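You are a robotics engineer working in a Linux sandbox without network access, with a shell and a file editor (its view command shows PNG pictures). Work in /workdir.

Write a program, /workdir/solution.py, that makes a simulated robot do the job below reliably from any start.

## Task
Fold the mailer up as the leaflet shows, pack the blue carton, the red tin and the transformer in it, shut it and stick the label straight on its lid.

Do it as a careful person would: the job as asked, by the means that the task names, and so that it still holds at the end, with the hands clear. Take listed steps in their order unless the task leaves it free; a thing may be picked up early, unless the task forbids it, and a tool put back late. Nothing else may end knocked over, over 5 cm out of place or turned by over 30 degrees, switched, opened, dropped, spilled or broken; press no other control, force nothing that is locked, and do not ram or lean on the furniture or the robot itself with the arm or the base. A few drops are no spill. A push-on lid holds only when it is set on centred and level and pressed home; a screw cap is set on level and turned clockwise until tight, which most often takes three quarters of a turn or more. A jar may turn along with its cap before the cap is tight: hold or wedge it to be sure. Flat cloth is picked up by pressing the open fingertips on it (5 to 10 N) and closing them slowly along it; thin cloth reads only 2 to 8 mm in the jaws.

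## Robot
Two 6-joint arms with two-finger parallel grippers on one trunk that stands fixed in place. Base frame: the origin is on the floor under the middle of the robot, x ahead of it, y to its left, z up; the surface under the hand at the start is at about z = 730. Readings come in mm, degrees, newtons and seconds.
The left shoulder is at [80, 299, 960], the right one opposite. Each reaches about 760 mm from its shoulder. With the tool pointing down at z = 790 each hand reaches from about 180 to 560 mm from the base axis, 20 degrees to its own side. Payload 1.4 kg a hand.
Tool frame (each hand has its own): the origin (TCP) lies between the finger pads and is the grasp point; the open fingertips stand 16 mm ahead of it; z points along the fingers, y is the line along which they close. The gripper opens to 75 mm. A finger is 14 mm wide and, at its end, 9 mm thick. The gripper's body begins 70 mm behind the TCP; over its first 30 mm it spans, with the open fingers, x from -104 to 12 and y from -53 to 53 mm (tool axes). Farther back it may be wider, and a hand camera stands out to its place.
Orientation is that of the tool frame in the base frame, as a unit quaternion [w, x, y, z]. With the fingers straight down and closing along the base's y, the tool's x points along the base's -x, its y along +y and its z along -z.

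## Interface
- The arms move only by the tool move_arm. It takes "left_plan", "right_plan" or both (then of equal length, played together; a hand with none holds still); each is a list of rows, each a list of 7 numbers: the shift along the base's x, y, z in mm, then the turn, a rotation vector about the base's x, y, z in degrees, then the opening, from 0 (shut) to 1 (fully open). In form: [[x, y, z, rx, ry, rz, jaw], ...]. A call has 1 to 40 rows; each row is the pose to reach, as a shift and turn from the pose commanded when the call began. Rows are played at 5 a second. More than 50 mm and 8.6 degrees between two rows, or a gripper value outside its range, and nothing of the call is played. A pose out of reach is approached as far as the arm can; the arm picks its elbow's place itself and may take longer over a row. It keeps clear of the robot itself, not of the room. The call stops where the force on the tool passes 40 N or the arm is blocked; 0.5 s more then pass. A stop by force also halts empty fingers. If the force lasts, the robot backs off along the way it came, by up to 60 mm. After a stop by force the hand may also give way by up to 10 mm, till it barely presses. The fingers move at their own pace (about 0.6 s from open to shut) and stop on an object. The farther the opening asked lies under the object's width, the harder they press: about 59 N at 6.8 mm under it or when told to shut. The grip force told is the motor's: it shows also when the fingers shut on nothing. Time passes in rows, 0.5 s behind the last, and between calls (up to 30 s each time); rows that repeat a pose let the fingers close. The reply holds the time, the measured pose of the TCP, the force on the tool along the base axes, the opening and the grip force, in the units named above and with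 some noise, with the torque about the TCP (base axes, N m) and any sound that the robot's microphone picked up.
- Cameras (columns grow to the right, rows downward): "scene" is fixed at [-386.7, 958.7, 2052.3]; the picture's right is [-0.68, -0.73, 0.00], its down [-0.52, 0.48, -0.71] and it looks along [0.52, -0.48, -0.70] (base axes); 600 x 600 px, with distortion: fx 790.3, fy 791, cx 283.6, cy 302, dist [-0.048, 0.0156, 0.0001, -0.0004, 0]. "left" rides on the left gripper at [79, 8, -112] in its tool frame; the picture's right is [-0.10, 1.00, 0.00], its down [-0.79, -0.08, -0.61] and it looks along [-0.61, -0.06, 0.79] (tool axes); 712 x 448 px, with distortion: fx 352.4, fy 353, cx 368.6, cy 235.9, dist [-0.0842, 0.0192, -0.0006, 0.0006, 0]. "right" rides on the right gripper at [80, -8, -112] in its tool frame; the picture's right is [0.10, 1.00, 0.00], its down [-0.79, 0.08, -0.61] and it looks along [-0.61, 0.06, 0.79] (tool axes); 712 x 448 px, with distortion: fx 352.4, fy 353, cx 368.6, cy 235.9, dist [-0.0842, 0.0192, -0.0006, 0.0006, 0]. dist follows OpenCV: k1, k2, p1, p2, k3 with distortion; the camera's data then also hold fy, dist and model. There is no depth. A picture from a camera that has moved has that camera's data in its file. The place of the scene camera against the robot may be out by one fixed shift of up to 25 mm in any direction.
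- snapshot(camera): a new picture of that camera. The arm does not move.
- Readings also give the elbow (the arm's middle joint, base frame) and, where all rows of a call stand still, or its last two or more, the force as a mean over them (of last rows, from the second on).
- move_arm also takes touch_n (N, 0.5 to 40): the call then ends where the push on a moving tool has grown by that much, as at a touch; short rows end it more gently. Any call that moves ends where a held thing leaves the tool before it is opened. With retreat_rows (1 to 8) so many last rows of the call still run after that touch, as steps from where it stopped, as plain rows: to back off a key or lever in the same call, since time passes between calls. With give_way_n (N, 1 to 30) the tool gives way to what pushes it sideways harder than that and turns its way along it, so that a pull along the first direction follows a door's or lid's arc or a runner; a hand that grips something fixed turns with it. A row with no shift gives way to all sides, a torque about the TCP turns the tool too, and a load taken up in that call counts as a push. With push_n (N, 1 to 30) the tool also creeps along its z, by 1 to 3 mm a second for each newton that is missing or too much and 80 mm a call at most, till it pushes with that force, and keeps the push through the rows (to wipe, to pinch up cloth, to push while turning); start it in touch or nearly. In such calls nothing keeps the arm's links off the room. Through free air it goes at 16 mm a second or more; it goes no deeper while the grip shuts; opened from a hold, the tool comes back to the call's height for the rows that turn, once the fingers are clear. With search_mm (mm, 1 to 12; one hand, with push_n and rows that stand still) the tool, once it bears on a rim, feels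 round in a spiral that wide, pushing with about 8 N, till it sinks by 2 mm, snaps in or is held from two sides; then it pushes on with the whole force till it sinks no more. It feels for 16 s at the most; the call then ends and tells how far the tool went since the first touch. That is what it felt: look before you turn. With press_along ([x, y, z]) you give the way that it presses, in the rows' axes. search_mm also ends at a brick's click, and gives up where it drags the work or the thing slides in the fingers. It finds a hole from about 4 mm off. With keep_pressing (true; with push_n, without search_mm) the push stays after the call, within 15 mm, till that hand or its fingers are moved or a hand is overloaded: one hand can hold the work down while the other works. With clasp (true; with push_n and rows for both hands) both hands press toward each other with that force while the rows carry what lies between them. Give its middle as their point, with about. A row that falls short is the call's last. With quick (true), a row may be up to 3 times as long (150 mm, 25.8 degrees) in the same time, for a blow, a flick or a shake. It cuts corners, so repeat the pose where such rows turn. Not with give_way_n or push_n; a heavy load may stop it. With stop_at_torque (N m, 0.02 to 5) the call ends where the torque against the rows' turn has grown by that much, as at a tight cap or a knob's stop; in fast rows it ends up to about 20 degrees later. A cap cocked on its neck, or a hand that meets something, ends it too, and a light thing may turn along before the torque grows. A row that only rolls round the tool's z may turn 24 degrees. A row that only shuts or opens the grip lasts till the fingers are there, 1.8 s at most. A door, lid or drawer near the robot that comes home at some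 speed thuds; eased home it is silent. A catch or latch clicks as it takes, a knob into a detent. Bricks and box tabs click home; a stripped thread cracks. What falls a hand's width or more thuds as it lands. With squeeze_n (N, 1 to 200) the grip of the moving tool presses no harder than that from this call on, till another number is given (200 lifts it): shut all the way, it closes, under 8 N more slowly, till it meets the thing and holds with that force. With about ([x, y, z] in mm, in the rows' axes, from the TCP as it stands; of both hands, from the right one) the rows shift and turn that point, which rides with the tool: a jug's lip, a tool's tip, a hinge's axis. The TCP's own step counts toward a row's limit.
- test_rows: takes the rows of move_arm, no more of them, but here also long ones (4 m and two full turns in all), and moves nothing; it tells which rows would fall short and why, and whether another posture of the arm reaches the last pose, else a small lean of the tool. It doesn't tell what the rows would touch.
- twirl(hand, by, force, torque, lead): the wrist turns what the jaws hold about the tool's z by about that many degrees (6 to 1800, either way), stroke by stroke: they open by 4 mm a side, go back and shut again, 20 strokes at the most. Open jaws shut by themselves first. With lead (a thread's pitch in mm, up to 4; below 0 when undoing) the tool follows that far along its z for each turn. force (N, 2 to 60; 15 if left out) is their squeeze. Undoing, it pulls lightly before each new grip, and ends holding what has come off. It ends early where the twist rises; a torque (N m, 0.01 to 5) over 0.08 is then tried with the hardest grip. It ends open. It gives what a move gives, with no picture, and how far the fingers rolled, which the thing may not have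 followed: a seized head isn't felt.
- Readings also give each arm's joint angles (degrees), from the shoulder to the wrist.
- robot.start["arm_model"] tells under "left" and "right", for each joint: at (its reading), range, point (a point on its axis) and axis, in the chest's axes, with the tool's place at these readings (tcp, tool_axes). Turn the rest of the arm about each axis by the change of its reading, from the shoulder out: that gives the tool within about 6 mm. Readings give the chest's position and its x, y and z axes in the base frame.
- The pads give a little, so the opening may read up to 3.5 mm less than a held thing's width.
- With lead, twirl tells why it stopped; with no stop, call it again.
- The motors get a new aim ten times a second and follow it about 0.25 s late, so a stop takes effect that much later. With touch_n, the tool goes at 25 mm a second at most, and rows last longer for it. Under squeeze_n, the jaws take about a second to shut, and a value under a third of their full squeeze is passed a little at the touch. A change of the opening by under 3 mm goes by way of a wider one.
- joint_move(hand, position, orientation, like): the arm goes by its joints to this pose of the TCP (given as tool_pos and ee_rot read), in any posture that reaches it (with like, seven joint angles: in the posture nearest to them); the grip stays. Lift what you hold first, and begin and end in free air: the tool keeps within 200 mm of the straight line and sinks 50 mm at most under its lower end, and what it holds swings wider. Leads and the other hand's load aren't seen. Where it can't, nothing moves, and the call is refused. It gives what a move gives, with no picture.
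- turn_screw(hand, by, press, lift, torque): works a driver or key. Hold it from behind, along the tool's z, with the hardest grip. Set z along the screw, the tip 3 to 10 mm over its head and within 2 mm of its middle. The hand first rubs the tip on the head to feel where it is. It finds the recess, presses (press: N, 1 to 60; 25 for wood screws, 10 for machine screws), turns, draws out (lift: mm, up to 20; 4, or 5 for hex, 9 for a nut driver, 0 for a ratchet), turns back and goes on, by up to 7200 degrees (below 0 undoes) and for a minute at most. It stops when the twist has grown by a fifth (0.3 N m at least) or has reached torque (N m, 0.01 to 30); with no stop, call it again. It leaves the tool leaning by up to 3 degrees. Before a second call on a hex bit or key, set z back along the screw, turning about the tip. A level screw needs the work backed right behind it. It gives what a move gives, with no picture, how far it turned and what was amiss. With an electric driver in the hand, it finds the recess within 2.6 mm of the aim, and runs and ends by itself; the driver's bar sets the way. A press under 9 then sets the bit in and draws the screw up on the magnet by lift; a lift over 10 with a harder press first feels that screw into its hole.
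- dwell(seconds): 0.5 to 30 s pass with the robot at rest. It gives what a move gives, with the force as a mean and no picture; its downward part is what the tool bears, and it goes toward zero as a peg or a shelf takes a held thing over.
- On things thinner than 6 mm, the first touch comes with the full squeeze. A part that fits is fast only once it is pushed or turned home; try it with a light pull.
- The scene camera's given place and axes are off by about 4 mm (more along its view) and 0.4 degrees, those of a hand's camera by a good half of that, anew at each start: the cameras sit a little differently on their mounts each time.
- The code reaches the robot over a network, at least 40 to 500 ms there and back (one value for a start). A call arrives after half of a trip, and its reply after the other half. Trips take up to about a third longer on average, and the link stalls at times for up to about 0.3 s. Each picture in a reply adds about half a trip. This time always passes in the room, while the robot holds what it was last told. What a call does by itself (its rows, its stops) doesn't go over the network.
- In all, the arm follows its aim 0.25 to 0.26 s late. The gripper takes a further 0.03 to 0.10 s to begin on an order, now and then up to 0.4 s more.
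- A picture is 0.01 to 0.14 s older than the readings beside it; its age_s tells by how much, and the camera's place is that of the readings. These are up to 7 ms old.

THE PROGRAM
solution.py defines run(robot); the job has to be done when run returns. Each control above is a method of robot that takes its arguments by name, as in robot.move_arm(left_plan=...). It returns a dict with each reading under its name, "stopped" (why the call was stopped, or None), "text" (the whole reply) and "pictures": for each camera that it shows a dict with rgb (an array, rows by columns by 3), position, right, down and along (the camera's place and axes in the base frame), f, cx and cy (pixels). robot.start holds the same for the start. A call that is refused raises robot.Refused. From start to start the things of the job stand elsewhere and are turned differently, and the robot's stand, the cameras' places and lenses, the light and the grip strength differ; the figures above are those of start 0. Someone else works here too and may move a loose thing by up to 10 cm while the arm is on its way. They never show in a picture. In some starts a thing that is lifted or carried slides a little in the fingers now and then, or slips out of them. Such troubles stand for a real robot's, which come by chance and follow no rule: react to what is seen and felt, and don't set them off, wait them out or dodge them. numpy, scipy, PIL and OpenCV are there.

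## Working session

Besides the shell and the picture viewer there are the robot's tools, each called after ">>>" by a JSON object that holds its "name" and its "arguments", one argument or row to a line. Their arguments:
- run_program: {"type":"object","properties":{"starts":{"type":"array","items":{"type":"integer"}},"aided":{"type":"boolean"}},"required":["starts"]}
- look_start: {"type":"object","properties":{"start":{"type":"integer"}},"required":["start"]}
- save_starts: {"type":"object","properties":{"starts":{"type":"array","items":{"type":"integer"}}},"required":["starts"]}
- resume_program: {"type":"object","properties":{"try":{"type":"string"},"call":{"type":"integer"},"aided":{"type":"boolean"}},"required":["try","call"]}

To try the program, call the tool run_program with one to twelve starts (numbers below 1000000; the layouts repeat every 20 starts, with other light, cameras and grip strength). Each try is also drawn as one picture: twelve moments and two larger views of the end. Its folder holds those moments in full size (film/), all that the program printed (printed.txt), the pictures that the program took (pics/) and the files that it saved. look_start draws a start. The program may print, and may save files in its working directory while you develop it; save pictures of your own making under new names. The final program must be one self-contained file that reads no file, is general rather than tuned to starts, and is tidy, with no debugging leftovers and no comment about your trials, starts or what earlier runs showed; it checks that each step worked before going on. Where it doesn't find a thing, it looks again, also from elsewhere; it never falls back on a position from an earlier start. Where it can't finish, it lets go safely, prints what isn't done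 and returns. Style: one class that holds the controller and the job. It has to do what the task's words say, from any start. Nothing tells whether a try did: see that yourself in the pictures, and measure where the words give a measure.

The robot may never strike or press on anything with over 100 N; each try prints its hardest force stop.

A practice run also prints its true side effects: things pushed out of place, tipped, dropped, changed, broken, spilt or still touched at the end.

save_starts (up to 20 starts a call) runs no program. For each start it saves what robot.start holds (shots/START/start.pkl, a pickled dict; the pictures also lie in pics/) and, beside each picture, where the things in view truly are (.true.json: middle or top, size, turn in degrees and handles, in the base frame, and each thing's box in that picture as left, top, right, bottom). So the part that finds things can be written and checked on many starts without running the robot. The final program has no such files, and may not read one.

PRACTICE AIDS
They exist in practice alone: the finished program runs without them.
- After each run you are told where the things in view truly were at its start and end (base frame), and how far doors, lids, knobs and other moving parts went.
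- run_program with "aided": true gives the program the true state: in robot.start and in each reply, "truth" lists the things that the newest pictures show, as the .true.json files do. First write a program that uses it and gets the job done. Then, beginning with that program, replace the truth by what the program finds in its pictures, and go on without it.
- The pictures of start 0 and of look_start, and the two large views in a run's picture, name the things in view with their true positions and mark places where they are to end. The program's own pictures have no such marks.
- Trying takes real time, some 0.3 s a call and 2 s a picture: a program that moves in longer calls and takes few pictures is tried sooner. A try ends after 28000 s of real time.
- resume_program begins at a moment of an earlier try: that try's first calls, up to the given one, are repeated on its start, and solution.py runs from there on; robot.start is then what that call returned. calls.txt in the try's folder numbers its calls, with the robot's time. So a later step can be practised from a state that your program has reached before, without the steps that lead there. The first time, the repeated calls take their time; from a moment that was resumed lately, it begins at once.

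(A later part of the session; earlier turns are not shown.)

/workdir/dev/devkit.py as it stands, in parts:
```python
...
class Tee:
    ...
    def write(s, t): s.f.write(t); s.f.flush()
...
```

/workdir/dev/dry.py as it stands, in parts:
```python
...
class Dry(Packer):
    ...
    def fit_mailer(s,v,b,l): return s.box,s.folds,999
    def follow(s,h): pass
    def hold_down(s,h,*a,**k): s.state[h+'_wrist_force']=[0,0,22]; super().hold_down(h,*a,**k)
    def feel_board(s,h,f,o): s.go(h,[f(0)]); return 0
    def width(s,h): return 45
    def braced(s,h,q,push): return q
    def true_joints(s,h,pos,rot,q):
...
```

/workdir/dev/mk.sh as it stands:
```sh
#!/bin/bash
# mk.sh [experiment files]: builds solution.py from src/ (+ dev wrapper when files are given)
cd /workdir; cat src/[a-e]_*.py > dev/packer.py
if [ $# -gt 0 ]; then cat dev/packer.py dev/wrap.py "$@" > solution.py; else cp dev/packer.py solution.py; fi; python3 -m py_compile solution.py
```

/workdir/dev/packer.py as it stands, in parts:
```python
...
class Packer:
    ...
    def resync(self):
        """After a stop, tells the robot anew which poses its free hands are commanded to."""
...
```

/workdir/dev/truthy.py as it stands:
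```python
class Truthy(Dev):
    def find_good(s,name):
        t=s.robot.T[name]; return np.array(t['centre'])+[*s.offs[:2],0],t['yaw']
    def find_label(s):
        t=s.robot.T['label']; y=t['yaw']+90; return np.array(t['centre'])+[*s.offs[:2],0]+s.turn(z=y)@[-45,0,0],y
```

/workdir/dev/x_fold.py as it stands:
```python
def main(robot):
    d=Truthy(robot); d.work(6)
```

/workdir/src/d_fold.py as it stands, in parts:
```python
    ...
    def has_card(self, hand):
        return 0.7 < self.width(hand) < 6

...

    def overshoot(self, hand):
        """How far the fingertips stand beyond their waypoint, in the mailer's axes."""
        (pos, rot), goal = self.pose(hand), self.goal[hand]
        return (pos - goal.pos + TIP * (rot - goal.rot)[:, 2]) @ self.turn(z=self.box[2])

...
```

```bash
cd /workdir; dev/mk.sh; python3 - <<'E'
import re
s=open('dev/dry.py').read()
if 'def overshoot' not in s:
    s=s.replace("    def follow(s,h): pass\n","    def follow(s,h): pass\n    def overshoot(s,h): return np.zeros(3)\n    def resync(s): pass\n    def has_card(s,h): return True\n")
    open('dev/dry.py','w').write(s)
E
time K=0:6 LIM="shelf=13,arm=-20,board=-5,joint=0" python3 dev/dry.py 0 3 5 6 9 13; dev/mk.sh dev/truthy.py dev/x_fold.py
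```

```text
sim time 355
raise_back:13 l bench motor 5:1
raise_back:2 l miss  0:-8
raise_front:5 l miss  0:-3
real	0m41.067s
user	1m14.399s
sys	0m0.427s
```

>>> {"name": "run_program", "arguments": {
  "starts": [0,3,5,6,9,13],
  "aided": true
}}

```text
start 0: the program ran to its end; ended at 525 s after 180 calls; force stops 0; side effects: none; picture: runs/092_start0/film.png
truly, at the start (base frame, mm): mailer middle [377.0, 174.0, 742.0], turned -91.0 degrees; blue carton middle [608.0, 436.0, 752.0], turned -58.0 degrees; mailer inside top [381.0, 174.0, 744.0], turned -91.0 degrees; red tin middle [494.0, 436.0, 751.0], turned -180.0 degrees; transformer middle [636.0, 305.0, 752.0], turned -98.0 degrees; label middle [542.0, -103.0, 816.0], turned -91.0 degrees; mailer left front ear middle [292.0, 291.0, 742.0], turned to -0.0 degrees (shut 90.0, open 0.0); mailer right front ear middle [289.0, 59.0, 742.0], turned to -0.0 degrees (shut 90.0, open 0.0); mailer right wall top middle [375.0, 19.0, 742.0], turned to -0.0 degrees (shut 90.0, open 0.0); mailer left outer wall middle [379.0, 296.0, 742.0], turned to 0.0 degrees (shut 90.0, open 0.0); mailer right inner wall middle [375.0, -13.0, 742.0], turned to -0.0 degrees (shut 90.0, open 0.0); mailer front wall middle [290.0, 175.0, 742.0], turned to 0.0 degrees (shut 90.0, open 0.0); mailer right outer wall middle [376.0, 51.0, 742.0], turned to 0.0 degrees (shut 90.0, open 0.0); mailer left wall top middle [379.0, 329.0, 742.0], turned to -0.0 degrees (shut 90.0, open 0.0); mailer left inner wall middle [379.0, 361.0, 742.0], turned to -0.0 degrees (shut 90.0, open 0.0); mailer left back ear middle [465.0, 289.0, 742.0], turned to 0.0 degrees (shut 90.0, open 0.0)
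truly, at the end (base frame, mm): mailer middle [380.0, 169.0, 742.0], turned -89.0 degrees; blue carton middle [609.0, 436.0, 752.0], turned -58.0 degrees; mailer inside top [384.0, 169.0, 744.0], turned -89.0 degrees; red tin middle [495.0, 435.0, 751.0], turned -180.0 degrees; transformer middle [636.0, 305.0, 752.0], turned -98.0 degrees; label middle [542.0, -103.0, 816.0], turned -91.0 degrees; mailer left wall top middle [379.0, 259.0, 800.0], turned to 92.9 degrees (shut 90.0, open 0.0); mailer left lid wing middle [447.0, 273.0, 859.0], turned to -1.3 degrees (shut 90.0, open 0.0); mailer left front ear middle [344.0, 259.0, 772.0], turned to 89.5 degrees (shut 90.0, open 0.0); mailer left inner wall middle [379.0, 255.0, 772.0], turned to 86.4 degrees (shut 90.0, open 0.0); mailer left outer wall middle [379.0, 263.0, 772.0], turned to 89.5 degrees (shut 90.0, open 0.0); mailer left back ear middle [414.0, 260.0, 772.0], turned to 89.5 degrees (shut 90.0, open 0.0); mailer lid middle [448.0, 170.0, 858.0], turned to -0.3 degrees (shut 90.0, open 0.0); mailer front wall middle [319.0, 168.0, 771.0], turned to 85.9 degrees (shut 90.0, open 0.0); mailer tuck flap middle [455.0, 170.0, 940.0], turned to -0.0 degrees (shut 90.0, open 0.0); mailer back wall middle [441.0, 170.0, 772.0], turned to 85.6 degrees (shut 90.0, open 0.0)
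truly, parts that move: mailer left front ear turns from 90 (shut) to 0 (open) degrees: -0 at the start, -18 to 164.3 on the way, 89.5 at the end; mailer right front ear turns from 90 (shut) to 0 (open) degrees: -0 at the start, -18 to 157.6 on the way, 89.5 at the end; mailer right wall top turns from 90 (shut) to 0 (open) degrees: -0 at the start, -0 to 98.9 on the way, 88.8 at the end; mailer left outer wall turns from 90 (shut) to 0 (open) degrees: 0 at the start, -0.9 to 90.6 on the way, 89.5 at the end; mailer right inner wall turns from 90 (shut) to 0 (open) degrees: -0 at the start, -0 to 109.8 on the way, 90.5 at the end; mailer front wall turns from 90 (shut) to 0 (open) degrees: 0 at the start, 0 to 144.5 on the way, 85.9 at the end; mailer right outer wall turns from 90 (shut) to 0 (open) degrees: 0 at the start, 0 to 90.5 on the way, 89.5 at the end; mailer left wall top turns from 90 (shut) to 0 (open) degrees: -0 at the start, -0 to 97.6 on the way, 92.9 at the end

start 3: the program ran to its end; ended at 490 s after 189 calls; force stops 0; side effects: none; picture: runs/092_start3/film.png
truly, at the start (base frame, mm): mailer middle [422.0, 54.0, 742.0], turned -89.0 degrees; blue carton middle [658.0, 344.0, 752.0], turned -112.0 degrees; mailer inside top [426.0, 54.0, 744.0], turned -89.0 degrees; red tin middle [689.0, 246.0, 751.0], turned 155.0 degrees; transformer middle [472.0, 356.0, 752.0], turned 133.0 degrees; label middle [595.0, -218.0, 816.0], turned -89.0 degrees; mailer left front ear middle [333.0, 169.0, 742.0], turned to -0.0 degrees (shut 90.0, open 0.0); mailer left inner wall middle [419.0, 241.0, 742.0], turned to -0.0 degrees (shut 90.0, open 0.0); mailer left wall top middle [419.0, 209.0, 742.0], turned to -0.0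 degrees (shut 90.0, open 0.0); mailer left outer wall middle [420.0, 177.0, 742.0], turned to 0.0 degrees (shut 90.0, open 0.0); mailer front wall middle [334.0, 53.0, 742.0], turned to 0.0 degrees (shut 90.0, open 0.0); mailer left back ear middle [507.0, 172.0, 742.0], turned to 0.0 degrees (shut 90.0, open 0.0); mailer right inner wall middle [425.0, -132.0, 742.0], turned to -0.0 degrees (shut 90.0, open 0.0); mailer right wall top middle [425.0, -100.0, 742.0], turned to -0.0 degrees (shut 90.0, open 0.0); packing board middle [492.0, 56.0, 735.0], turned -89.0 degrees; mailer back wall middle [510.0, 56.0, 742.0], turned to -0.0 degrees (shut 90.0, open 0.0)
truly, at the end (base frame, mm): mailer middle [425.0, 48.0, 742.0], turned -89.0 degrees; blue carton middle [658.0, 344.0, 752.0], turned -112.0 degrees; mailer inside top [429.0, 48.0, 744.0], turned -89.0 degrees; red tin middle [689.0, 246.0, 751.0], turned 155.0 degrees; transformer middle [472.0, 356.0, 752.0], turned 133.0 degrees; label middle [595.0, -218.0, 816.0], turned -89.0 degrees; mailer left wall top middle [423.0, 138.0, 800.0], turned to 92.8 degrees (shut 90.0, open 0.0); mailer left lid wing middle [491.0, 152.0, 859.0], turned to -1.2 degrees (shut 90.0, open 0.0); mailer left front ear middle [388.0, 137.0, 772.0], turned to 89.5 degrees (shut 90.0, open 0.0); mailer left inner wall middle [423.0, 134.0, 772.0], turned to 86.5 degrees (shut 90.0, open 0.0); mailer left outer wall middle [423.0, 141.0, 772.0], turned to 89.5 degrees (shut 90.0, open 0.0); mailer left back ear middle [458.0, 138.0, 772.0], turned to 89.5 degrees (shut 90.0, open 0.0); mailer lid middle [492.0, 49.0, 858.0], turned to -0.6 degrees (shut 90.0, open 0.0); mailer front wall middle [363.0, 47.0, 771.0], turned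 to 85.5 degrees (shut 90.0, open 0.0); mailer tuck flap middle [499.0, 49.0, 940.0], turned to -0.0 degrees (shut 90.0, open 0.0); mailer back wall middle [486.0, 49.0, 772.0], turned to 86.0 degrees (shut 90.0, open 0.0)
truly, parts that move: mailer left front ear turns from 90 (shut) to 0 (open) degrees: -0 at the start, -13.1 to 163.9 on the way, 89.5 at the end; mailer left inner wall turns from 90 (shut) to 0 (open) degrees: -0 at the start, -0 to 105.1 on the way, 86.5 at the end; mailer left wall top turns from 90 (shut) to 0 (open) degrees: -0 at the start, -0 to 95.6 on the way, 92.8 at the end; mailer left outer wall turns from 90 (shut) to 0 (open) degrees: 0 at the start, -1.2 to 90.5 on the way, 89.5 at the end; mailer front wall turns from 90 (shut) to 0 (open) degrees: 0 at the start, 0 to 142.6 on the way, 85.5 at the end; mailer left back ear turns from 90 (shut) to 0 (open) degrees: 0 at the start, -1.7 to 163.5 on the way, 89.5 at the end; mailer right inner wall turns from 90 (shut) to 0 (open) degrees: -0 at the start, -0 to 112.4 on the way, 89.3 at the end; mailer right wall top turns from 90 (shut) to 0 (open) degrees: -0 at the start, -0 to 94.8 on the way, 90 at the end

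start 5: the program ran to its end; ended at 497 s after 185 calls; force stops 0; side effects: none; picture: runs/092_start5/film.png
truly, at the start (base frame, mm): mailer middle [324.0, 165.0, 742.0], turned -90.0 degrees; blue carton middle [616.0, 507.0, 751.0], turned 129.0 degrees; mailer inside top [328.0, 165.0, 744.0], turned -90.0 degrees; red tin middle [530.0, 402.0, 751.0], turned -77.0 degrees; transformer middle [606.0, 383.0, 752.0], turned -91.0 degrees; label middle [492.0, -110.0, 816.0], turned -90.0 degrees; mailer right front ear middle [237.0, 49.0, 742.0], turned to -0.0 degrees (shut 90.0, open 0.0); mailer right outer wall middle [324.0, 42.0, 742.0], turned to 0.0 degrees (shut 90.0, open 0.0); mailer right wall top middle [324.0, 10.0, 742.0], turned to -0.0 degrees (shut 90.0, open 0.0); mailer right inner wall middle [324.0, -22.0, 742.0], turned to -0.0 degrees (shut 90.0, open 0.0); mailer right back ear middle [411.0, 49.0, 742.0], turned to 0.0 degrees (shut 90.0, open 0.0); mailer front wall middle [236.0, 165.0, 742.0], turned to 0.0 degrees (shut 90.0, open 0.0); mailer left inner wall middle [324.0, 352.0, 742.0], turned to -0.0 degrees (shut 90.0, open 0.0); mailer left wall top middle [324.0, 320.0, 742.0], turned to -0.0 degrees (shut 90.0, open 0.0); mailer left outer wall middle [324.0, 287.0, 742.0], turned to 0.0 degrees (shut 90.0, open 0.0); packing board middle [394.0, 165.0, 735.0], turned -90.0 degrees
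truly, at the end (base frame, mm): mailer middle [366.0, 159.0, 742.0], turned -89.0 degrees; blue carton middle [618.0, 507.0, 750.0], turned 128.0 degrees; mailer inside top [370.0, 159.0, 744.0], turned -89.0 degrees; red tin middle [530.0, 402.0, 751.0], turned -77.0 degrees; transformer middle [606.0, 383.0, 752.0], turned -91.0 degrees; label middle [492.0, -110.0, 816.0], turned -90.0 degrees; mailer left wall top middle [365.0, 249.0, 800.0], turned to 92.9 degrees (shut 90.0, open 0.0); mailer left lid wing middle [432.0, 263.0, 859.0], turned to -1.2 degrees (shut 90.0, open 0.0); mailer left front ear middle [331.0, 248.0, 772.0], turned to 89.5 degrees (shut 90.0, open 0.0); mailer left inner wall middle [365.0, 245.0, 772.0], turned to 86.4 degrees (shut 90.0, open 0.0); mailer left outer wall middle [365.0, 252.0, 772.0], turned to 89.5 degrees (shut 90.0, open 0.0); mailer left back ear middle [400.0, 249.0, 772.0], turned to 89.5 degrees (shut 90.0, open 0.0); mailer lid middle [433.0, 159.0, 858.0], turned to -0.5 degrees (shut 90.0, open 0.0); mailer front wall middle [306.0, 158.0, 771.0], turned to 86.5 degrees (shut 90.0, open 0.0); mailer tuck flap middle [439.0, 159.0, 940.0], turned to -0.0 degrees (shut 90.0, open 0.0); mailer back wall middle [427.0, 159.0, 772.0], turned to 86.5 degrees (shut 90.0, open 0.0)
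truly, parts that move: mailer right front ear turns from 90 (shut) to 0 (open) degrees: -0 at the start, -11.9 to 161.4 on the way, 89.5 at the end; mailer right outer wall turns from 90 (shut) to 0 (open) degrees: 0 at the start, 0 to 90.5 on the way, 89.5 at the end; mailer right wall top turns from 90 (shut) to 0 (open) degrees: -0 at the start, -0 to 98.8 on the way, 89.6 at the end; mailer right inner wall turns from 90 (shut) to 0 (open) degrees: -0 at the start, -0 to 100.6 on the way, 89.7 at the end; mailer right back ear turns from 90 (shut) to 0 (open) degrees: 0 at the start, -0.1 to 156.4 on the way, 89.5 at the end; mailer front wall turns from 90 (shut) to 0 (open) degrees: 0 at the start, 0 to 142 on the way, 86.5 at the end; mailer left inner wall turns from 90 (shut) to 0 (open) degrees: -0 at the start, -0 to 111.3 on the way, 86.4 at the end; mailer left wall top turns from 90 (shut) to 0 (open) degrees: -0 at the start, -0 to 98 on the way, 92.9 at the end

start 6: the program ran to its end; ended at 477 s after 190 calls; force stops 0; side effects: none; picture: runs/092_start6/film.png
truly, at the start (base frame, mm): mailer middle [316.0, 61.0, 742.0], turned -90.0 degrees; blue carton middle [512.0, 385.0, 752.0], turned -6.0 degrees; mailer inside top [320.0, 61.0, 744.0], turned -90.0 degrees; red tin middle [590.0, 329.0, 751.0], turned -90.0 degrees; transformer middle [587.0, 255.0, 752.0], turned -58.0 degrees; label middle [486.0, -213.0, 816.0], turned -90.0 degrees; mailer right front ear middle [230.0, -56.0, 742.0], turned to -0.0 degrees (shut 90.0, open 0.0); mailer left inner wall middle [315.0, 247.0, 742.0], turned to 0.0 degrees (shut 90.0, open 0.0); mailer right outer wall middle [317.0, -62.0, 742.0], turned to 0.0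 degrees (shut 90.0, open 0.0); mailer right wall top middle [317.0, -94.0, 742.0], turned to -0.0 degrees (shut 90.0, open 0.0); mailer left wall top middle [315.0, 215.0, 742.0], turned to -0.0 degrees (shut 90.0, open 0.0); mailer right inner wall middle [317.0, -126.0, 742.0], turned to -0.0 degrees (shut 90.0, open 0.0); mailer left outer wall middle [315.0, 183.0, 742.0], turned to -0.0 degrees (shut 90.0, open 0.0); mailer front wall middle [228.0, 60.0, 742.0], turned to 0.0 degrees (shut 90.0, open 0.0); mailer left front ear middle [229.0, 176.0, 742.0], turned to -0.0 degrees (shut 90.0, open 0.0); mailer right back ear middle [403.0, -55.0, 742.0], turned to 0.0 degrees (shut 90.0, open 0.0)
truly, at the end (base frame, mm): mailer middle [344.0, 51.0, 742.0], turned -88.0 degrees; blue carton middle [512.0, 385.0, 752.0], turned -6.0 degrees; mailer inside top [348.0, 51.0, 744.0], turned -88.0 degrees; red tin middle [591.0, 329.0, 751.0], turned -90.0 degrees; transformer middle [587.0, 255.0, 752.0], turned -58.0 degrees; label middle [486.0, -213.0, 816.0], turned -90.0 degrees; mailer left wall top middle [342.0, 141.0, 800.0], turned to 92.8 degrees (shut 90.0, open 0.0); mailer left lid wing middle [409.0, 156.0, 859.0], turned to -1.2 degrees (shut 90.0, open 0.0); mailer left front ear middle [307.0, 140.0, 772.0], turned to 89.5 degrees (shut 90.0, open 0.0); mailer left inner wall middle [342.0, 137.0, 772.0], turned to 86.4 degrees (shut 90.0, open 0.0); mailer left outer wall middle [342.0, 144.0, 772.0], turned to 89.5 degrees (shut 90.0, open 0.0); mailer left back ear middle [376.0, 142.0, 772.0], turned to 89.5 degrees (shut 90.0, open 0.0); mailer lid middle [411.0, 53.0, 858.0], turned to -0.7 degrees (shut 90.0, open 0.0); mailer front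 wall middle [283.0, 49.0, 771.0], turned to 86.5 degrees (shut 90.0, open 0.0); mailer tuck flap middle [417.0, 53.0, 940.0], turned to -0.0 degrees (shut 90.0, open 0.0); mailer back wall middle [405.0, 53.0, 772.0], turned to 86.4 degrees (shut 90.0, open 0.0)
truly, parts that move: mailer right front ear turns from 90 (shut) to 0 (open) degrees: -0 at the start, -19 to 163.3 on the way, 89.5 at the end; mailer left inner wall turns from 90 (shut) to 0 (open) degrees: 0 at the start, 0 to 111.4 on the way, 86.4 at the end; mailer right outer wall turns from 90 (shut) to 0 (open) degrees: 0 at the start, 0 to 90.5 on the way, 89.5 at the end; mailer right wall top turns from 90 (shut) to 0 (open) degrees: -0 at the start, -0 to 99 on the way, 88.8 at the end; mailer left wall top turns from 90 (shut) to 0 (open) degrees: -0 at the start, -0 to 98.4 on the way, 92.8 at the end; mailer right inner wall turns from 90 (shut) to 0 (open) degrees: -0 at the start, -0 to 109.2 on the way, 90.5 at the end; mailer left outer wall turns from 90 (shut) to 0 (open) degrees: -0 at the start, -1.4 to 90.5 on the way, 89.5 at the end; mailer front wall turns from 90 (shut) to 0 (open) degrees: 0 at the start, 0 to 144.9 on the way, 86.5 at the end

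start 9: the program ran to its end; ended at 472 s after 185 calls; force stops 0; side effects: none; picture: runs/092_start9/film.png
truly, at the start (base frame, mm): mailer middle [324.0, 65.0, 742.0], turned -90.0 degrees; blue carton middle [545.0, 303.0, 752.0], turned 91.0 degrees; mailer inside top [328.0, 65.0, 744.0], turned -90.0 degrees; red tin middle [370.0, 329.0, 751.0], turned -144.0 degrees; transformer middle [545.0, 369.0, 752.0], turned 177.0 degrees; label middle [492.0, -210.0, 816.0], turned -90.0 degrees; mailer right front ear middle [237.0, -51.0, 742.0], turned to -0.0 degrees (shut 90.0, open 0.0); mailer right outer wall middle [324.0, -58.0, 742.0], turned to 0.0 degrees (shut 90.0, open 0.0); mailer right wall top middle [324.0, -90.0, 742.0], turned to -0.0 degrees (shut 90.0, open 0.0); mailer right inner wall middle [324.0, -122.0, 742.0], turned to -0.0 degrees (shut 90.0, open 0.0); mailer left inner wall middle [324.0, 252.0, 742.0], turned to -0.0 degrees (shut 90.0, open 0.0); mailer front wall middle [236.0, 65.0, 742.0], turned to 0.0 degrees (shut 90.0, open 0.0); mailer left wall top middle [324.0, 220.0, 742.0], turned to -0.0 degrees (shut 90.0, open 0.0); mailer right back ear middle [411.0, -51.0, 742.0], turned to 0.0 degrees (shut 90.0, open 0.0); mailer left outer wall middle [324.0, 187.0, 742.0], turned to 0.0 degrees (shut 90.0, open 0.0); packing board middle [394.0, 65.0, 735.0], turned -90.0 degrees
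truly, at the end (base frame, mm): mailer middle [352.0, 58.0, 742.0], turned -88.0 degrees; blue carton middle [545.0, 303.0, 752.0], turned 91.0 degrees; mailer inside top [356.0, 58.0, 744.0], turned -88.0 degrees; red tin middle [370.0, 329.0, 751.0], turned -142.0 degrees; transformer middle [545.0, 369.0, 752.0], turned 177.0 degrees; label middle [492.0, -210.0, 816.0], turned -90.0 degrees; mailer left wall top middle [349.0, 148.0, 800.0], turned to 92.8 degrees (shut 90.0, open 0.0); mailer left lid wing middle [414.0, 163.0, 859.0], turned to -1.2 degrees (shut 90.0, open 0.0); mailer left front ear middle [314.0, 146.0, 772.0], turned to 89.5 degrees (shut 90.0, open 0.0); mailer left inner wall middle [349.0, 144.0, 772.0], turned to 86.5 degrees (shut 90.0, open 0.0); mailer left outer wall middle [349.0, 151.0, 772.0], turned to 89.5 degrees (shut 90.0, open 0.0); mailer left back ear middle [383.0, 149.0, 772.0], turned to 89.5 degrees (shut 90.0, open 0.0); mailer lid middle [417.0, 60.0, 858.0], turned to -0.6 degrees (shut 90.0, open 0.0); mailer front wall middle [291.0, 55.0, 771.0], turned to 86.4 degrees (shut 90.0, open 0.0); mailer tuck flap middle [423.0, 60.0, 940.0], turned to -0.0 degrees (shut 90.0, open 0.0); mailer back wall middle [412.0, 60.0, 772.0], turned to 87.0 degrees (shut 90.0, open 0.0)
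truly, parts that move: mailer right front ear turns from 90 (shut) to 0 (open) degrees: -0 at the start, -11.2 to 164.3 on the way, 89.5 at the end; mailer right outer wall turns from 90 (shut) to 0 (open) degrees: 0 at the start, 0 to 90.5 on the way, 89.5 at the end; mailer right wall top turns from 90 (shut) to 0 (open) degrees: -0 at the start, -0 to 98.1 on the way, 89.5 at the end; mailer right inner wall turns from 90 (shut) to 0 (open) degrees: -0 at the start, -0 to 107.4 on the way, 89.8 at the end; mailer left inner wall turns from 90 (shut) to 0 (open) degrees: -0 at the start, -0 to 110 on the way, 86.5 at the end; mailer front wall turns from 90 (shut) to 0 (open) degrees: 0 at the start, 0 to 141.7 on the way, 86.4 at the end; mailer left wall top turns from 90 (shut) to 0 (open) degrees: -0 at the start, -0 to 98.2 on the way, 92.8 at the end; mailer right back ear turns from 90 (shut) to 0 (open) degrees: 0 at the start, -0.2 to 158.7 on the way, 89.5 at the end

start 13: the program ran to its end; ended at 514 s after 190 calls; force stops 0; side effects: none; picture: runs/092_start13/film.png
truly, at the start (base frame, mm): mailer middle [374.0, 115.0, 742.0], turned -90.0 degrees; blue carton middle [670.0, 416.0, 749.0], turned -171.0 degrees; mailer inside top [378.0, 115.0, 744.0], turned -90.0 degrees; red tin middle [514.0, 347.0, 751.0], turned 151.0 degrees; transformer middle [449.0, 460.0, 752.0], turned 171.0 degrees; label middle [542.0, -160.0, 816.0], turned -90.0 degrees; mailer right front ear middle [287.0, -1.0, 742.0], turned to -0.0 degrees (shut 90.0, open 0.0); mailer right outer wall middle [374.0, -8.0, 742.0], turned to 0.0 degrees (shut 90.0, open 0.0); mailer right wall top middle [374.0, -40.0, 742.0], turned to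 -0.0 degrees (shut 90.0, open 0.0); mailer front wall middle [286.0, 115.0, 742.0], turned to 0.0 degrees (shut 90.0, open 0.0); mailer right inner wall middle [374.0, -72.0, 742.0], turned to -0.0 degrees (shut 90.0, open 0.0); mailer right back ear middle [461.0, -1.0, 742.0], turned to 0.0 degrees (shut 90.0, open 0.0); mailer left front ear middle [287.0, 231.0, 742.0], turned to -0.0 degrees (shut 90.0, open 0.0); mailer left wall top middle [374.0, 270.0, 742.0], turned to -0.0 degrees (shut 90.0, open 0.0); mailer left inner wall middle [374.0, 302.0, 742.0], turned to -0.0 degrees (shut 90.0, open 0.0); packing board middle [444.0, 115.0, 735.0], turned -90.0 degrees
truly, at the end (base frame, mm): mailer middle [375.0, 108.0, 742.0], turned -88.0 degrees; blue carton middle [673.0, 416.0, 749.0], turned -174.0 degrees; mailer inside top [379.0, 108.0, 744.0], turned -88.0 degrees; red tin middle [514.0, 345.0, 751.0], turned 151.0 degrees; transformer middle [449.0, 460.0, 752.0], turned 171.0 degrees; label middle [542.0, -160.0, 816.0], turned -90.0 degrees; mailer left wall top middle [372.0, 198.0, 801.0], turned to 89.0 degrees (shut 90.0, open 0.0); mailer left lid wing middle [443.0, 214.0, 859.0], turned to -1.1 degrees (shut 90.0, open 0.0); mailer left front ear middle [336.0, 197.0, 773.0], turned to 89.5 degrees (shut 90.0, open 0.0); mailer left inner wall middle [372.0, 195.0, 772.0], turned to 90.2 degrees (shut 90.0, open 0.0); mailer left outer wall middle [372.0, 202.0, 772.0], turned to 89.5 degrees (shut 90.0, open 0.0); mailer left back ear middle [408.0, 200.0, 773.0], turned to 89.5 degrees (shut 90.0, open 0.0); mailer lid middle [446.0, 111.0, 857.0], turned to -0.3 degrees (shut 90.0, open 0.0); mailer front wall middle [314.0, 106.0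, 771.0], turned to 84.4 degrees (shut 90.0, open 0.0); mailer tuck flap middle [455.0, 111.0, 940.0], turned to -0.0 degrees (shut 90.0, open 0.0); mailer back wall middle [437.0, 110.0, 772.0], turned to 84.4 degrees (shut 90.0, open 0.0)
truly, parts that move: mailer right front ear turns from 90 (shut) to 0 (open) degrees: -0 at the start, -11.7 to 162.3 on the way, 89.5 at the end; mailer right outer wall turns from 90 (shut) to 0 (open) degrees: 0 at the start, 0 to 90.5 on the way, 89.5 at the end; mailer right wall top turns from 90 (shut) to 0 (open) degrees: -0 at the start, -0 to 88.7 on the way, 87.6 at the end; mailer front wall turns from 90 (shut) to 0 (open) degrees: 0 at the start, 0 to 141.9 on the way, 84.4 at the end; mailer right inner wall turns from 90 (shut) to 0 (open) degrees: -0 at the start, -0 to 107.9 on the way, 91.7 at the end; mailer right back ear turns from 90 (shut) to 0 (open) degrees: 0 at the start, 0 to 153.8 on the way, 89.5 at the end; mailer left front ear turns from 90 (shut) to 0 (open) degrees: -0 at the start, -11.7 to 163.9 on the way, 89.5 at the end; mailer left wall top turns from 90 (shut) to 0 (open) degrees: -0 at the start, -0 to 90 on the way, 89 at the end
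```

```bash
cd /workdir; cp -r src /workdir/dev/src_092; for s in 0 3 5 6 9 13; do echo "--- $s"; grep -E "FAILED|== step|support|!|real" runs/092_start$s/log.txt | cut -c1-150 | grep -v "== step" | tr '\n' ';' | sed 's/against//g; s/  */ /g' | sed "s/{[^}]*}//g" | cut -c1-900; echo; grep -c "lift_floor" runs/092_start$s/log.txt; grep -c "crease_side" runs/092_start$s/log.txt; done
```

```text
--- 0
 support 0.77 ; support 0.51 ; support 0.99 ; ! #129 heard: click, click; support 0.86 ; support 0.62 ; support 0.67 ; support 0.94 ; ! #170 heard: click, click; support 0.86 ;real 1120 s;

18
10
--- 3
 support 0.88 ; support 0.77 ; support 1.00 ; ! #135 heard: click, click; support 0.86 ; support 0.63 ; support 0.76 ; support 0.97 ; ! #177 heard: click, click; support 0.85 ;real 1069 s;

18
10
--- 5
 support 0.79 ; support 0.73 ; support 0.99 ; ! #130 heard: click, click; support 0.88 ; support 0.69 ; support 0.73 ; support 0.96 ; ! #173 heard: click, click; support 0.86 ;real 993 s;

9
10
--- 6
 support 0.87 ; support 0.63 ; support 0.99 ; ! #135 heard: click, click; support 0.87 ; support 0.74 ; support 0.72 ; support 0.96 ; ! #179 heard: click, click; support 0.86 ;real 1044 s;

9
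10
--- 9
 support 0.92 ; support 0.77 ; support 1.00 ; ! #132 heard: click, click; support 0.87 ; support 0.81 ; support 0.72 ; support 0.98 ; ! #173 heard: click, click; support 0.86 ;real 1024 s;

9
10
--- 13
 support 0.77 ; support 0.71 ; support 1.00 ; ! #135 heard: click, click; support 0.87 ; support 0.67 ; support 0.76 ; support 0.96 ; ! #178 heard: click, click; support 0.86 ;real 1011 s;

18
10
```

```bash
cd /workdir; cut -c1-175 runs/092_start13/log.txt
```

```text
== step 0 finding the mailer call 0 clock 0 real 0
#1 calibrate:3 M(374,115,742) y0 t0 l e(1,-0,0) F(2,-0,1) w75.0 r e(-0,1,0) F(1,0,-1) w75.2
  fit 14 [0.9 1.1 1.1 0.9 1.  0.4 0.8 0.6 0.7 0.8 0.8 0.5 0.7 0.7] [-0.6 -0.  -3.6] [1.1 1.7 0.6]
  fit 21 [0.9 1.1 1.1 0.9 1.  0.4 0.8 0.6 0.7 0.8 0.8 0.9 0.9 1.1 0.9 1.  0.8 0.8 0.6 0.8 0.7] [-0.6 -0.  -3.6] [-1.5 -0.9 -5.2]
  calibrated [364.7 114.1  -0.1] offs [-9.3 -0.9 -0.1]
== step 1 the front wall call 46 clock 88 real 192
#47 hold_down:8 M(374,115,743) y0 t0 l e(1,-1,1) F(3,2,16) w0.1
#48 hold_down:14 l e(1,-2,0) F(-1,1,17) w0.1
#49 hold_down:14 l e(1,-1,-0) F(-0,2,19) w0.1
#50 lift_floor:15 r e(0,1,-1) F(0,2,1) w75.2
#51 feel_board:2 r e(1,1,-2) F(0,-1,2) w75.2
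#52 feel_board:4 r e(0,1,-2) F(-1,-2,4) w75.2
#53 feel_board:4 r e(1,0,-3) F(0,-2,6) w75.2
#54 lift_floor:17 M(376,114,757) y0 t14 F=4.7 B=13.6 oL=1.3 r e(-4,3,2) F(-5,0,-2) w75.2
#55 lift_floor:22 M(375,114,743) y0 t0 F=1 B=-0 r e(0,0,-3) F(0,-2,5) w75.2
#56 lift_floor:23 M(377,113,757) y1 t14 F=4.9 B=13.9 r e(-1,3,2) F(-7,0,-2) w75.2
#57 lift_floor:24 M(375,113,747) y1 t5 B=4.7 r e(-7,-0,-5) F(-4,-3,-1) w75.2
#58 lift_floor:25
#59 lift_floor:26 F=0.6 r e(-6,-1,-5) F(-1,0,1) w75.2
#60 lift_floor:27 r e(0,0,1) F(1,1,-0) w19.6
#61 lift_floor:28 M(375,112,747) y1 t5 r e(1,0,1) F(1,0,1) w0.0
#62 lift_floor:15 r e(-1,1,-1) F(-0,-0,2) w75.0
#63 feel_board:2 M(375,112,747) y1 t4 r e(-0,1,-1) F(-0,-0,1) w75.0
#64 feel_board:4 M(375,112,744) y1 t2 B=1.8 r e(0,-0,-2) F(-0,-1,4) w75.0
#65 feel_board:4 r e(0,0,-3) F(-1,-4,6) w75.0
#66 lift_floor:17 M(378,112,761) y1 t18 B=18.3 oL=2.3 r e(-7,1,0) F(-5,-1,-2) w75.0
#67 lift_floor:22 M(375,112,745) y1 t2 B=2.1 oL=1.2 r e(-1,-1,-3) F(-1,-3,3) w75.0
#68 lift_floor:23 M(379,111,762) y1 t19 B=18.8 oL=2.3 r e(-2,1,0) F(-6,-1,-1) w75.0
#69 lift_floor:24 M(432,112,801) y2 t86 F=4.4 B=86.1 r e(-4,-2,-5) F(-5,-4,-2) w75.0
#70 lift_floor:25
#71 lift_floor:26 M(404,111,793) y2 t58 F=2 B=57.5 oL=0.5 r e(-4,1,-2) F(-2,-3,-1) w75.0
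#72 lift_floor:27 M(399,111,789) y2 t51 B=51.1 oL=1.6 r e(1,1,2) F(1,2,1) w18.3
#73 lift_floor:28 M(399,110,789) y2 t51 r e(1,1,1) F(2,2,0) w2.4
#74 raise_front:5 M(398,110,789) y2 t51 eFR=-5.8 l e(-0,1,2) F(4,-0,-0) w0.1
#75 raise_front:8 M(378,112,744) y0 t1 F=118 B=41 oR=1 r e(-4,-1,-2) F(-4,-3,3) w2.4
#76 raise_front:10 M(383,112,742) y-1 t0 F=140 eFL=-5.8 eFR=-7.1 oL=0 r e(1,4,3) F(-6,0,14) w15.7
#77 raise_front:11 F=142 eFL=-11.6 eFR=-11.6
#78 raise_front:12 M(388,112,742) y-2 t0 F=76.9 eFL=-1 eFR=-2 r e(1,1,1) F(3,3,-2) w16.8
#79 raise_front:14 M(380,114,743) y0 t0 F=87.3 B=39.2 eFR=-4.7 r e(-1,0,-0) F(1,2,-0) w2.1
== step 2 the back wall call 80 clock 184 real 380
#82 raise_back:2 M(379,114,743) y0 t0 red (514,344,754 y152 t8) l e(-2,-3,-3) F(1,4,8) w59.4
#83 raise_back:4 M(376,114,744) y0 t1 F=88.9 B=79.7 eBL=0.9 red (514,345,751 y151 t0) l e(2,-1,1) F(3,1,-2) w2.2
#84 raise_back:7 M(375,114,744) y0 t1 F=83.9 r e(-0,-0,-0) F(-2,-0,-2) w0.0
#85 raise_back:9 M(373,112,744) y-2 t1 B=119 eBL=2.6 l e(1,1,0) F(-0,-1,1) w2.2
#86 raise_back:11 M(355,110,743) y4 t0 B=117 l e(7,0,4) F(2,0,5) w12.5
#87 raise_back:12 M(354,110,743) y4 t0
#88 raise_back:13 M(358,111,743) y2 t0 B=60.2 eBL=1.3 l e(-2,1,-0) F(-4,-2,2) w30.2
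#89 locate:3 eFR=-1.2 oR=0 l e(-0,-1,0) F(3,-0,-1) w74.7 r e(1,1,0) F(3,1,0) w75.0
#90 look left
#91 look right
  located [349.3 108.1   2.5] err [ 0.6 -2.1  0.6] n 375 front 83 back 60 lid -1
== step 3 the right ears call 92 clock 231 real 470
#93 hold_down:8 M(358,111,742) y2 t0 l e(3,-1,-1) F(0,1,22) w0.1
#94 fold_ear:15 r e(0,-1,-1) F(1,-0,-0) w69.6
#95 fold_ear:17 B=51.9 eBR=154 r e(-1,2,-1) F(-2,-2,1) w0.0
#96 fold_ear:21 eBR=88 r e(-1,-0,2) F(0,1,-3) w0.0
#97 secure_ear:5 r e(1,-0,1) F(1,-1,-1) w74.9
#98 look right
  support 0.77 against {'right back ear': 5}
#99 leave_floor:2 l e(1,-0,1) F(-1,0,-2) w0.1
#100 slide_out:5 M(359,111,743) y3 t0 F=86.5 eFR=-2.7 r e(-1,-0,-2) F(-1,-1,1) w2.3
#101 slide_out:8 M(373,117,744) y0 t1 F=87.9 r e(1,-0,-1) F(-1,-3,0) w2.3
#102 slide_out:9 M(373,117,742) y0 t0 F=83.9 eFR=-1.2 r e(-1,0,1) F(2,2,-0) w15.7
#103 locate:3 l e(-0,-1,-0) F(-0,0,-0) w74.9 r e(1,0,0) F(2,1,0) w74.8
#104 look left
#105 look right
  located [363.5 114.9   0.3] err [-0.2 -1.2  0.5] n 355 front 84 back 53 lid -0
== step 4 the right wall call 106 clock 268 real 540
#107 hold_down:8 l e(3,-0,-0) F(-1,1,21) w0.0
#108 fold_ear:15 r e(2,1,-1) F(-1,-2,2) w34.4
#109 fold_ear:17 F=81.5 eFR=162 r e(6,0,-1) F(-0,-2,2) w0.0
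#110 fold_ear:21 eFR=93 r e(1,-0,1) F(-1,0,-2) w0.0
#111 secure_ear:5 r e(1,-1,1) F(2,1,-1) w74.9
#112 look right
  support 0.71 against {'right front ear': 5}
#113 crease_side:15 r e(1,-0,-1) F(0,-0,1) w0.0
#114 feel_board:2 r e(1,-1,-2) F(-1,-0,2) w0.0
#115 feel_board:4 r e(2,0,-1) F(-2,-1,3) w0.0
#116 feel_board:4 r e(1,1,-2) F(-2,-2,6) w0.0
#117 crease_side:17 oR=7.2 tR=6.2 iR=5.7 r e(-0,-3,0) F(0,-4,-2) w0.0
#118 crease_side:21 oR=0.1 tR=0.9 iR=1 r e(1,1,-2) F(-1,-0,8) w0.0
#119 crease_side:22 oR=7.8 tR=47.1 iR=15.4 r e(-0,-0,-1) F(-2,-4,2) w0.0
#120 crease_side:23 oR=0.9 tR=22.2 iR=3.4 r e(1,1,1) F(2,1,-1) w0.0
#121 raise_side:7 r e(2,-0,-1) F(-2,-2,2) w0.0
#122 raise_side:8 eBR=90.9 oR=83.7 tR=44.9 iR=11.7 r e(2,2,0) F(-1,-1,4) w18.2
#123 look left
#124 look right
  support 1.00 against {'right outer': 10, 'right top': 20, 'right inner': 5}
#125 square_walls:7 l e(1,-1,-2) F(0,0,1) w0.0
#126 square_walls:8 F=88.6 l e(3,-0,-0) F(-2,0,1) w0.0
#127 square_walls:9 F=84.1 B=52.9 l e(1,-1,-0) F(-3,-1,-2) w0.0
#128 square_walls:10 l e(2,-0,2) F(3,1,-0) w52.1
#129 square_walls:12 M(369,116,742) y3 t0 eBL=-2.6 eBR=89.3 oR=88.3 tR=41.2 iR=9.9 l e(6,0,0) F(1,1,2) w1.8
#130 fold_right_side:5 M(368,117,742) y2 t0 eBL=-1.7 oR=90.4 tR=68.9 iR=13.4 r e(3,-1,-1) F(-0,-0,4) w54.3
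#131 latch_side:2 M(369,119,743) y2 t0 eFR=89.3 eBL=-0.4 oR=88.6 tR=85.5 iR=74.8 r e(1,-1,-1) F(1,4,1) w35.0
#132 latch_side:7 M(369,120,743) y1 t0 oR=90.5 tR=72.3 iR=108 r e(1,-4,-5) F(-5,-6,10) w13.1
#133 latch_side:9 M(369,120,742) y1 t0 r e(1,-4,-5) F(-3,-3,9) w14.1
#134 latch_side:11 tR=74 iR=106 r e(1,-3,-6) F(-2,1,17) w14.1
   ! #135 heard: click, click
#135 latch_side:11 tR=79.4 iR=101 r e(-0,-3,-2) F(-2,2,13) w15.0
#136 latch_side:14 M(368,121,744) y0 t1 eBL=1 oL=1 oR=89.6 r e(0,-1,-2) F(-1,-2,2) w26.3
#137 latch_side:16 M(368,121,743) y0 t0 r e(-1,1,1) F(1,0,-2) w52.0
#138 fold_right_side:7 M(368,121,742) y0 t0 l e(-1,0,-1) F(-2,-1,1) w29.8
#139 locate:3 l e(1,-1,0) F(1,0,-1) w75.1 r e(1,2,1) F(1,2,0) w75.1
#140 look left
#141 look right
  located [359.9 118.2   0.5] err [ 1.1 -2.   0.6] n 353 front 84 back 87 lid -0
  support 0.87 against {'right outer': 55, 'right top': 60, 'right inner': 45}
#142 seat_side:7 B=87.3 r e(2,1,-1) F(-1,-0,2) w0.2
#143 seat_side:8 r e(2,0,-2) F(-0,-0,1) w0.2
#144 seat_side:8 r e(3,1,-1) F(-2,-2,1) w0.2
#145 seat_side:8 r e(2,1,-1) F(-2,-3,0) w0.2
#146 seat_side:9 tR=88.7 iR=91.8 r e(6,3,1) F(-2,1,27) w0.2
#147 seat_side:10 r e(0,2,2) F(-0,1,-2) w0.2
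== step 5 the left wall call 148 clock 380 real 740
#149 hold_down:8 r e(2,3,0) F(-2,-2,21) w0.2
#150 fold_ear:15 l e(1,1,-2) F(2,2,2) w50.2
#151 fold_ear:17 B=84.2 eBL=161 tR=87.8 l e(-3,-2,-1) F(-2,2,1) w0.0
#152 fold_ear:21 l e(2,2,0) F(0,-0,-2) w0.0
#153 secure_ear:5 l e(0,-2,-1) F(2,2,-0) w75.1
#154 look left
  support 0.67 against {'left back ear': 5}
#155 fold_ear:15 M(369,121,742) y0 t0 l e(0,-1,-0) F(-1,-0,2) w34.1
#156 fold_ear:17 eFL=164 eBL=92.4 l e(5,0,-0) F(-1,1,2) w0.0
#157 fold_ear:21 eFL=94 l e(1,1,1) F(1,2,-1) w0.0
#158 secure_ear:5 l e(0,-1,-0) F(3,1,0) w75.2
#159 look left
  support 0.76 against {'left front ear': 5}
#160 crease_side:15 l e(0,-1,-1) F(0,-1,2) w0.0
#161 feel_board:2 l e(-0,-2,-1) F(0,0,2) w0.0
#162 feel_board:4 l e(0,-1,-1) F(-0,1,4) w0.0
#163 feel_board:4 l e(1,-1,-2) F(-2,-0,8) w0.0
#164 crease_side:17 oL=7.4 tL=7.4 iL=6.8 l e(-0,1,0) F(-0,5,-1) w0.0
#165 crease_side:21 oL=0 tL=0.9 iL=1 l e(2,-0,-2) F(-3,-1,10) w0.0
#166 crease_side:22 oL=7 tL=47.8 iL=15.2 l e(0,-1,0) F(-1,3,1) w0.0
#167 crease_side:23 oL=0.9 tL=22.7 iL=3.2 l e(1,0,-0) F(-2,0,1) w0.0
#168 raise_side:7 l e(1,-0,-0) F(2,0,-0) w0.0
#169 raise_side:8 oL=87.7 tL=42.3 iL=10.1 l e(3,-1,-1) F(1,1,4) w18.0
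#170 look left
#171 look right
  support 0.96 against {'left outer': 10, 'left top': 20, 'left inner': 5}
#172 fold_left_side:5 oL=90.1 tL=71.5 iL=13.4 l e(3,1,-1) F(1,0,3) w54.5
#173 leave_floor:2 wL=-1.1 r e(-0,-1,1) F(2,3,-0) w0.2
#174 latch_side:2 M(370,115,742) y1 t0 eFL=91 eBL=91 tL=90 iL=68.1 l e(-1,3,-0) F(2,-2,1) w35.1
#175 latch_side:7 M(374,112,742) y2 t0 eFL=90 eBL=90 tL=74.5 iL=106 l e(-2,9,-3) F(-3,4,14) w11.9
#176 latch_side:9 tL=77.5 iL=103 l e(-2,8,-2) F(-2,1,11) w12.7
#177 latch_side:11 tL=79.2 iL=101 l e(-3,8,-3) F(-2,1,12) w13.1
   ! #178 heard: click, click
#178 latch_side:11 l e(-4,7,-1) F(-4,1,11) w13.4
#179 latch_side:14 M(375,108,742) y2 t0 l e(1,1,-1) F(-2,2,1) w26.3
#180 latch_side:16 l e(1,-1,1) F(0,1,-1) w52.3
#181 locate:3 l e(1,-1,0) F(-3,-1,-2) w75.1 r e(-0,1,1) F(1,1,-0) w74.6
#182 look left
#183 look right
  located [366.  107.    2.2] err [ 0.2 -0.1  0.3] n 413 front 85 back 83 lid 1
  support 0.86 against {'left outer': 55, 'left top': 60, 'left inner': 45}
#184 seat_side:7 l e(0,-0,-2) F(-0,0,1) w0.1
#185 seat_side:8 l e(1,-0,-1) F(1,1,2) w0.1
#186 seat_side:8 l e(3,-1,-1) F(-1,1,1) w0.1
#187 seat_side:8 l e(2,-1,-0) F(-2,1,1) w0.1
#188 seat_side:9 tL=89.1 iL=90.2 l e(8,-0,1) F(-2,0,25) w0.1
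#189 seat_side:10 l e(1,-1,0) F(-0,-0,-2) w0.1
real 1011 s
```

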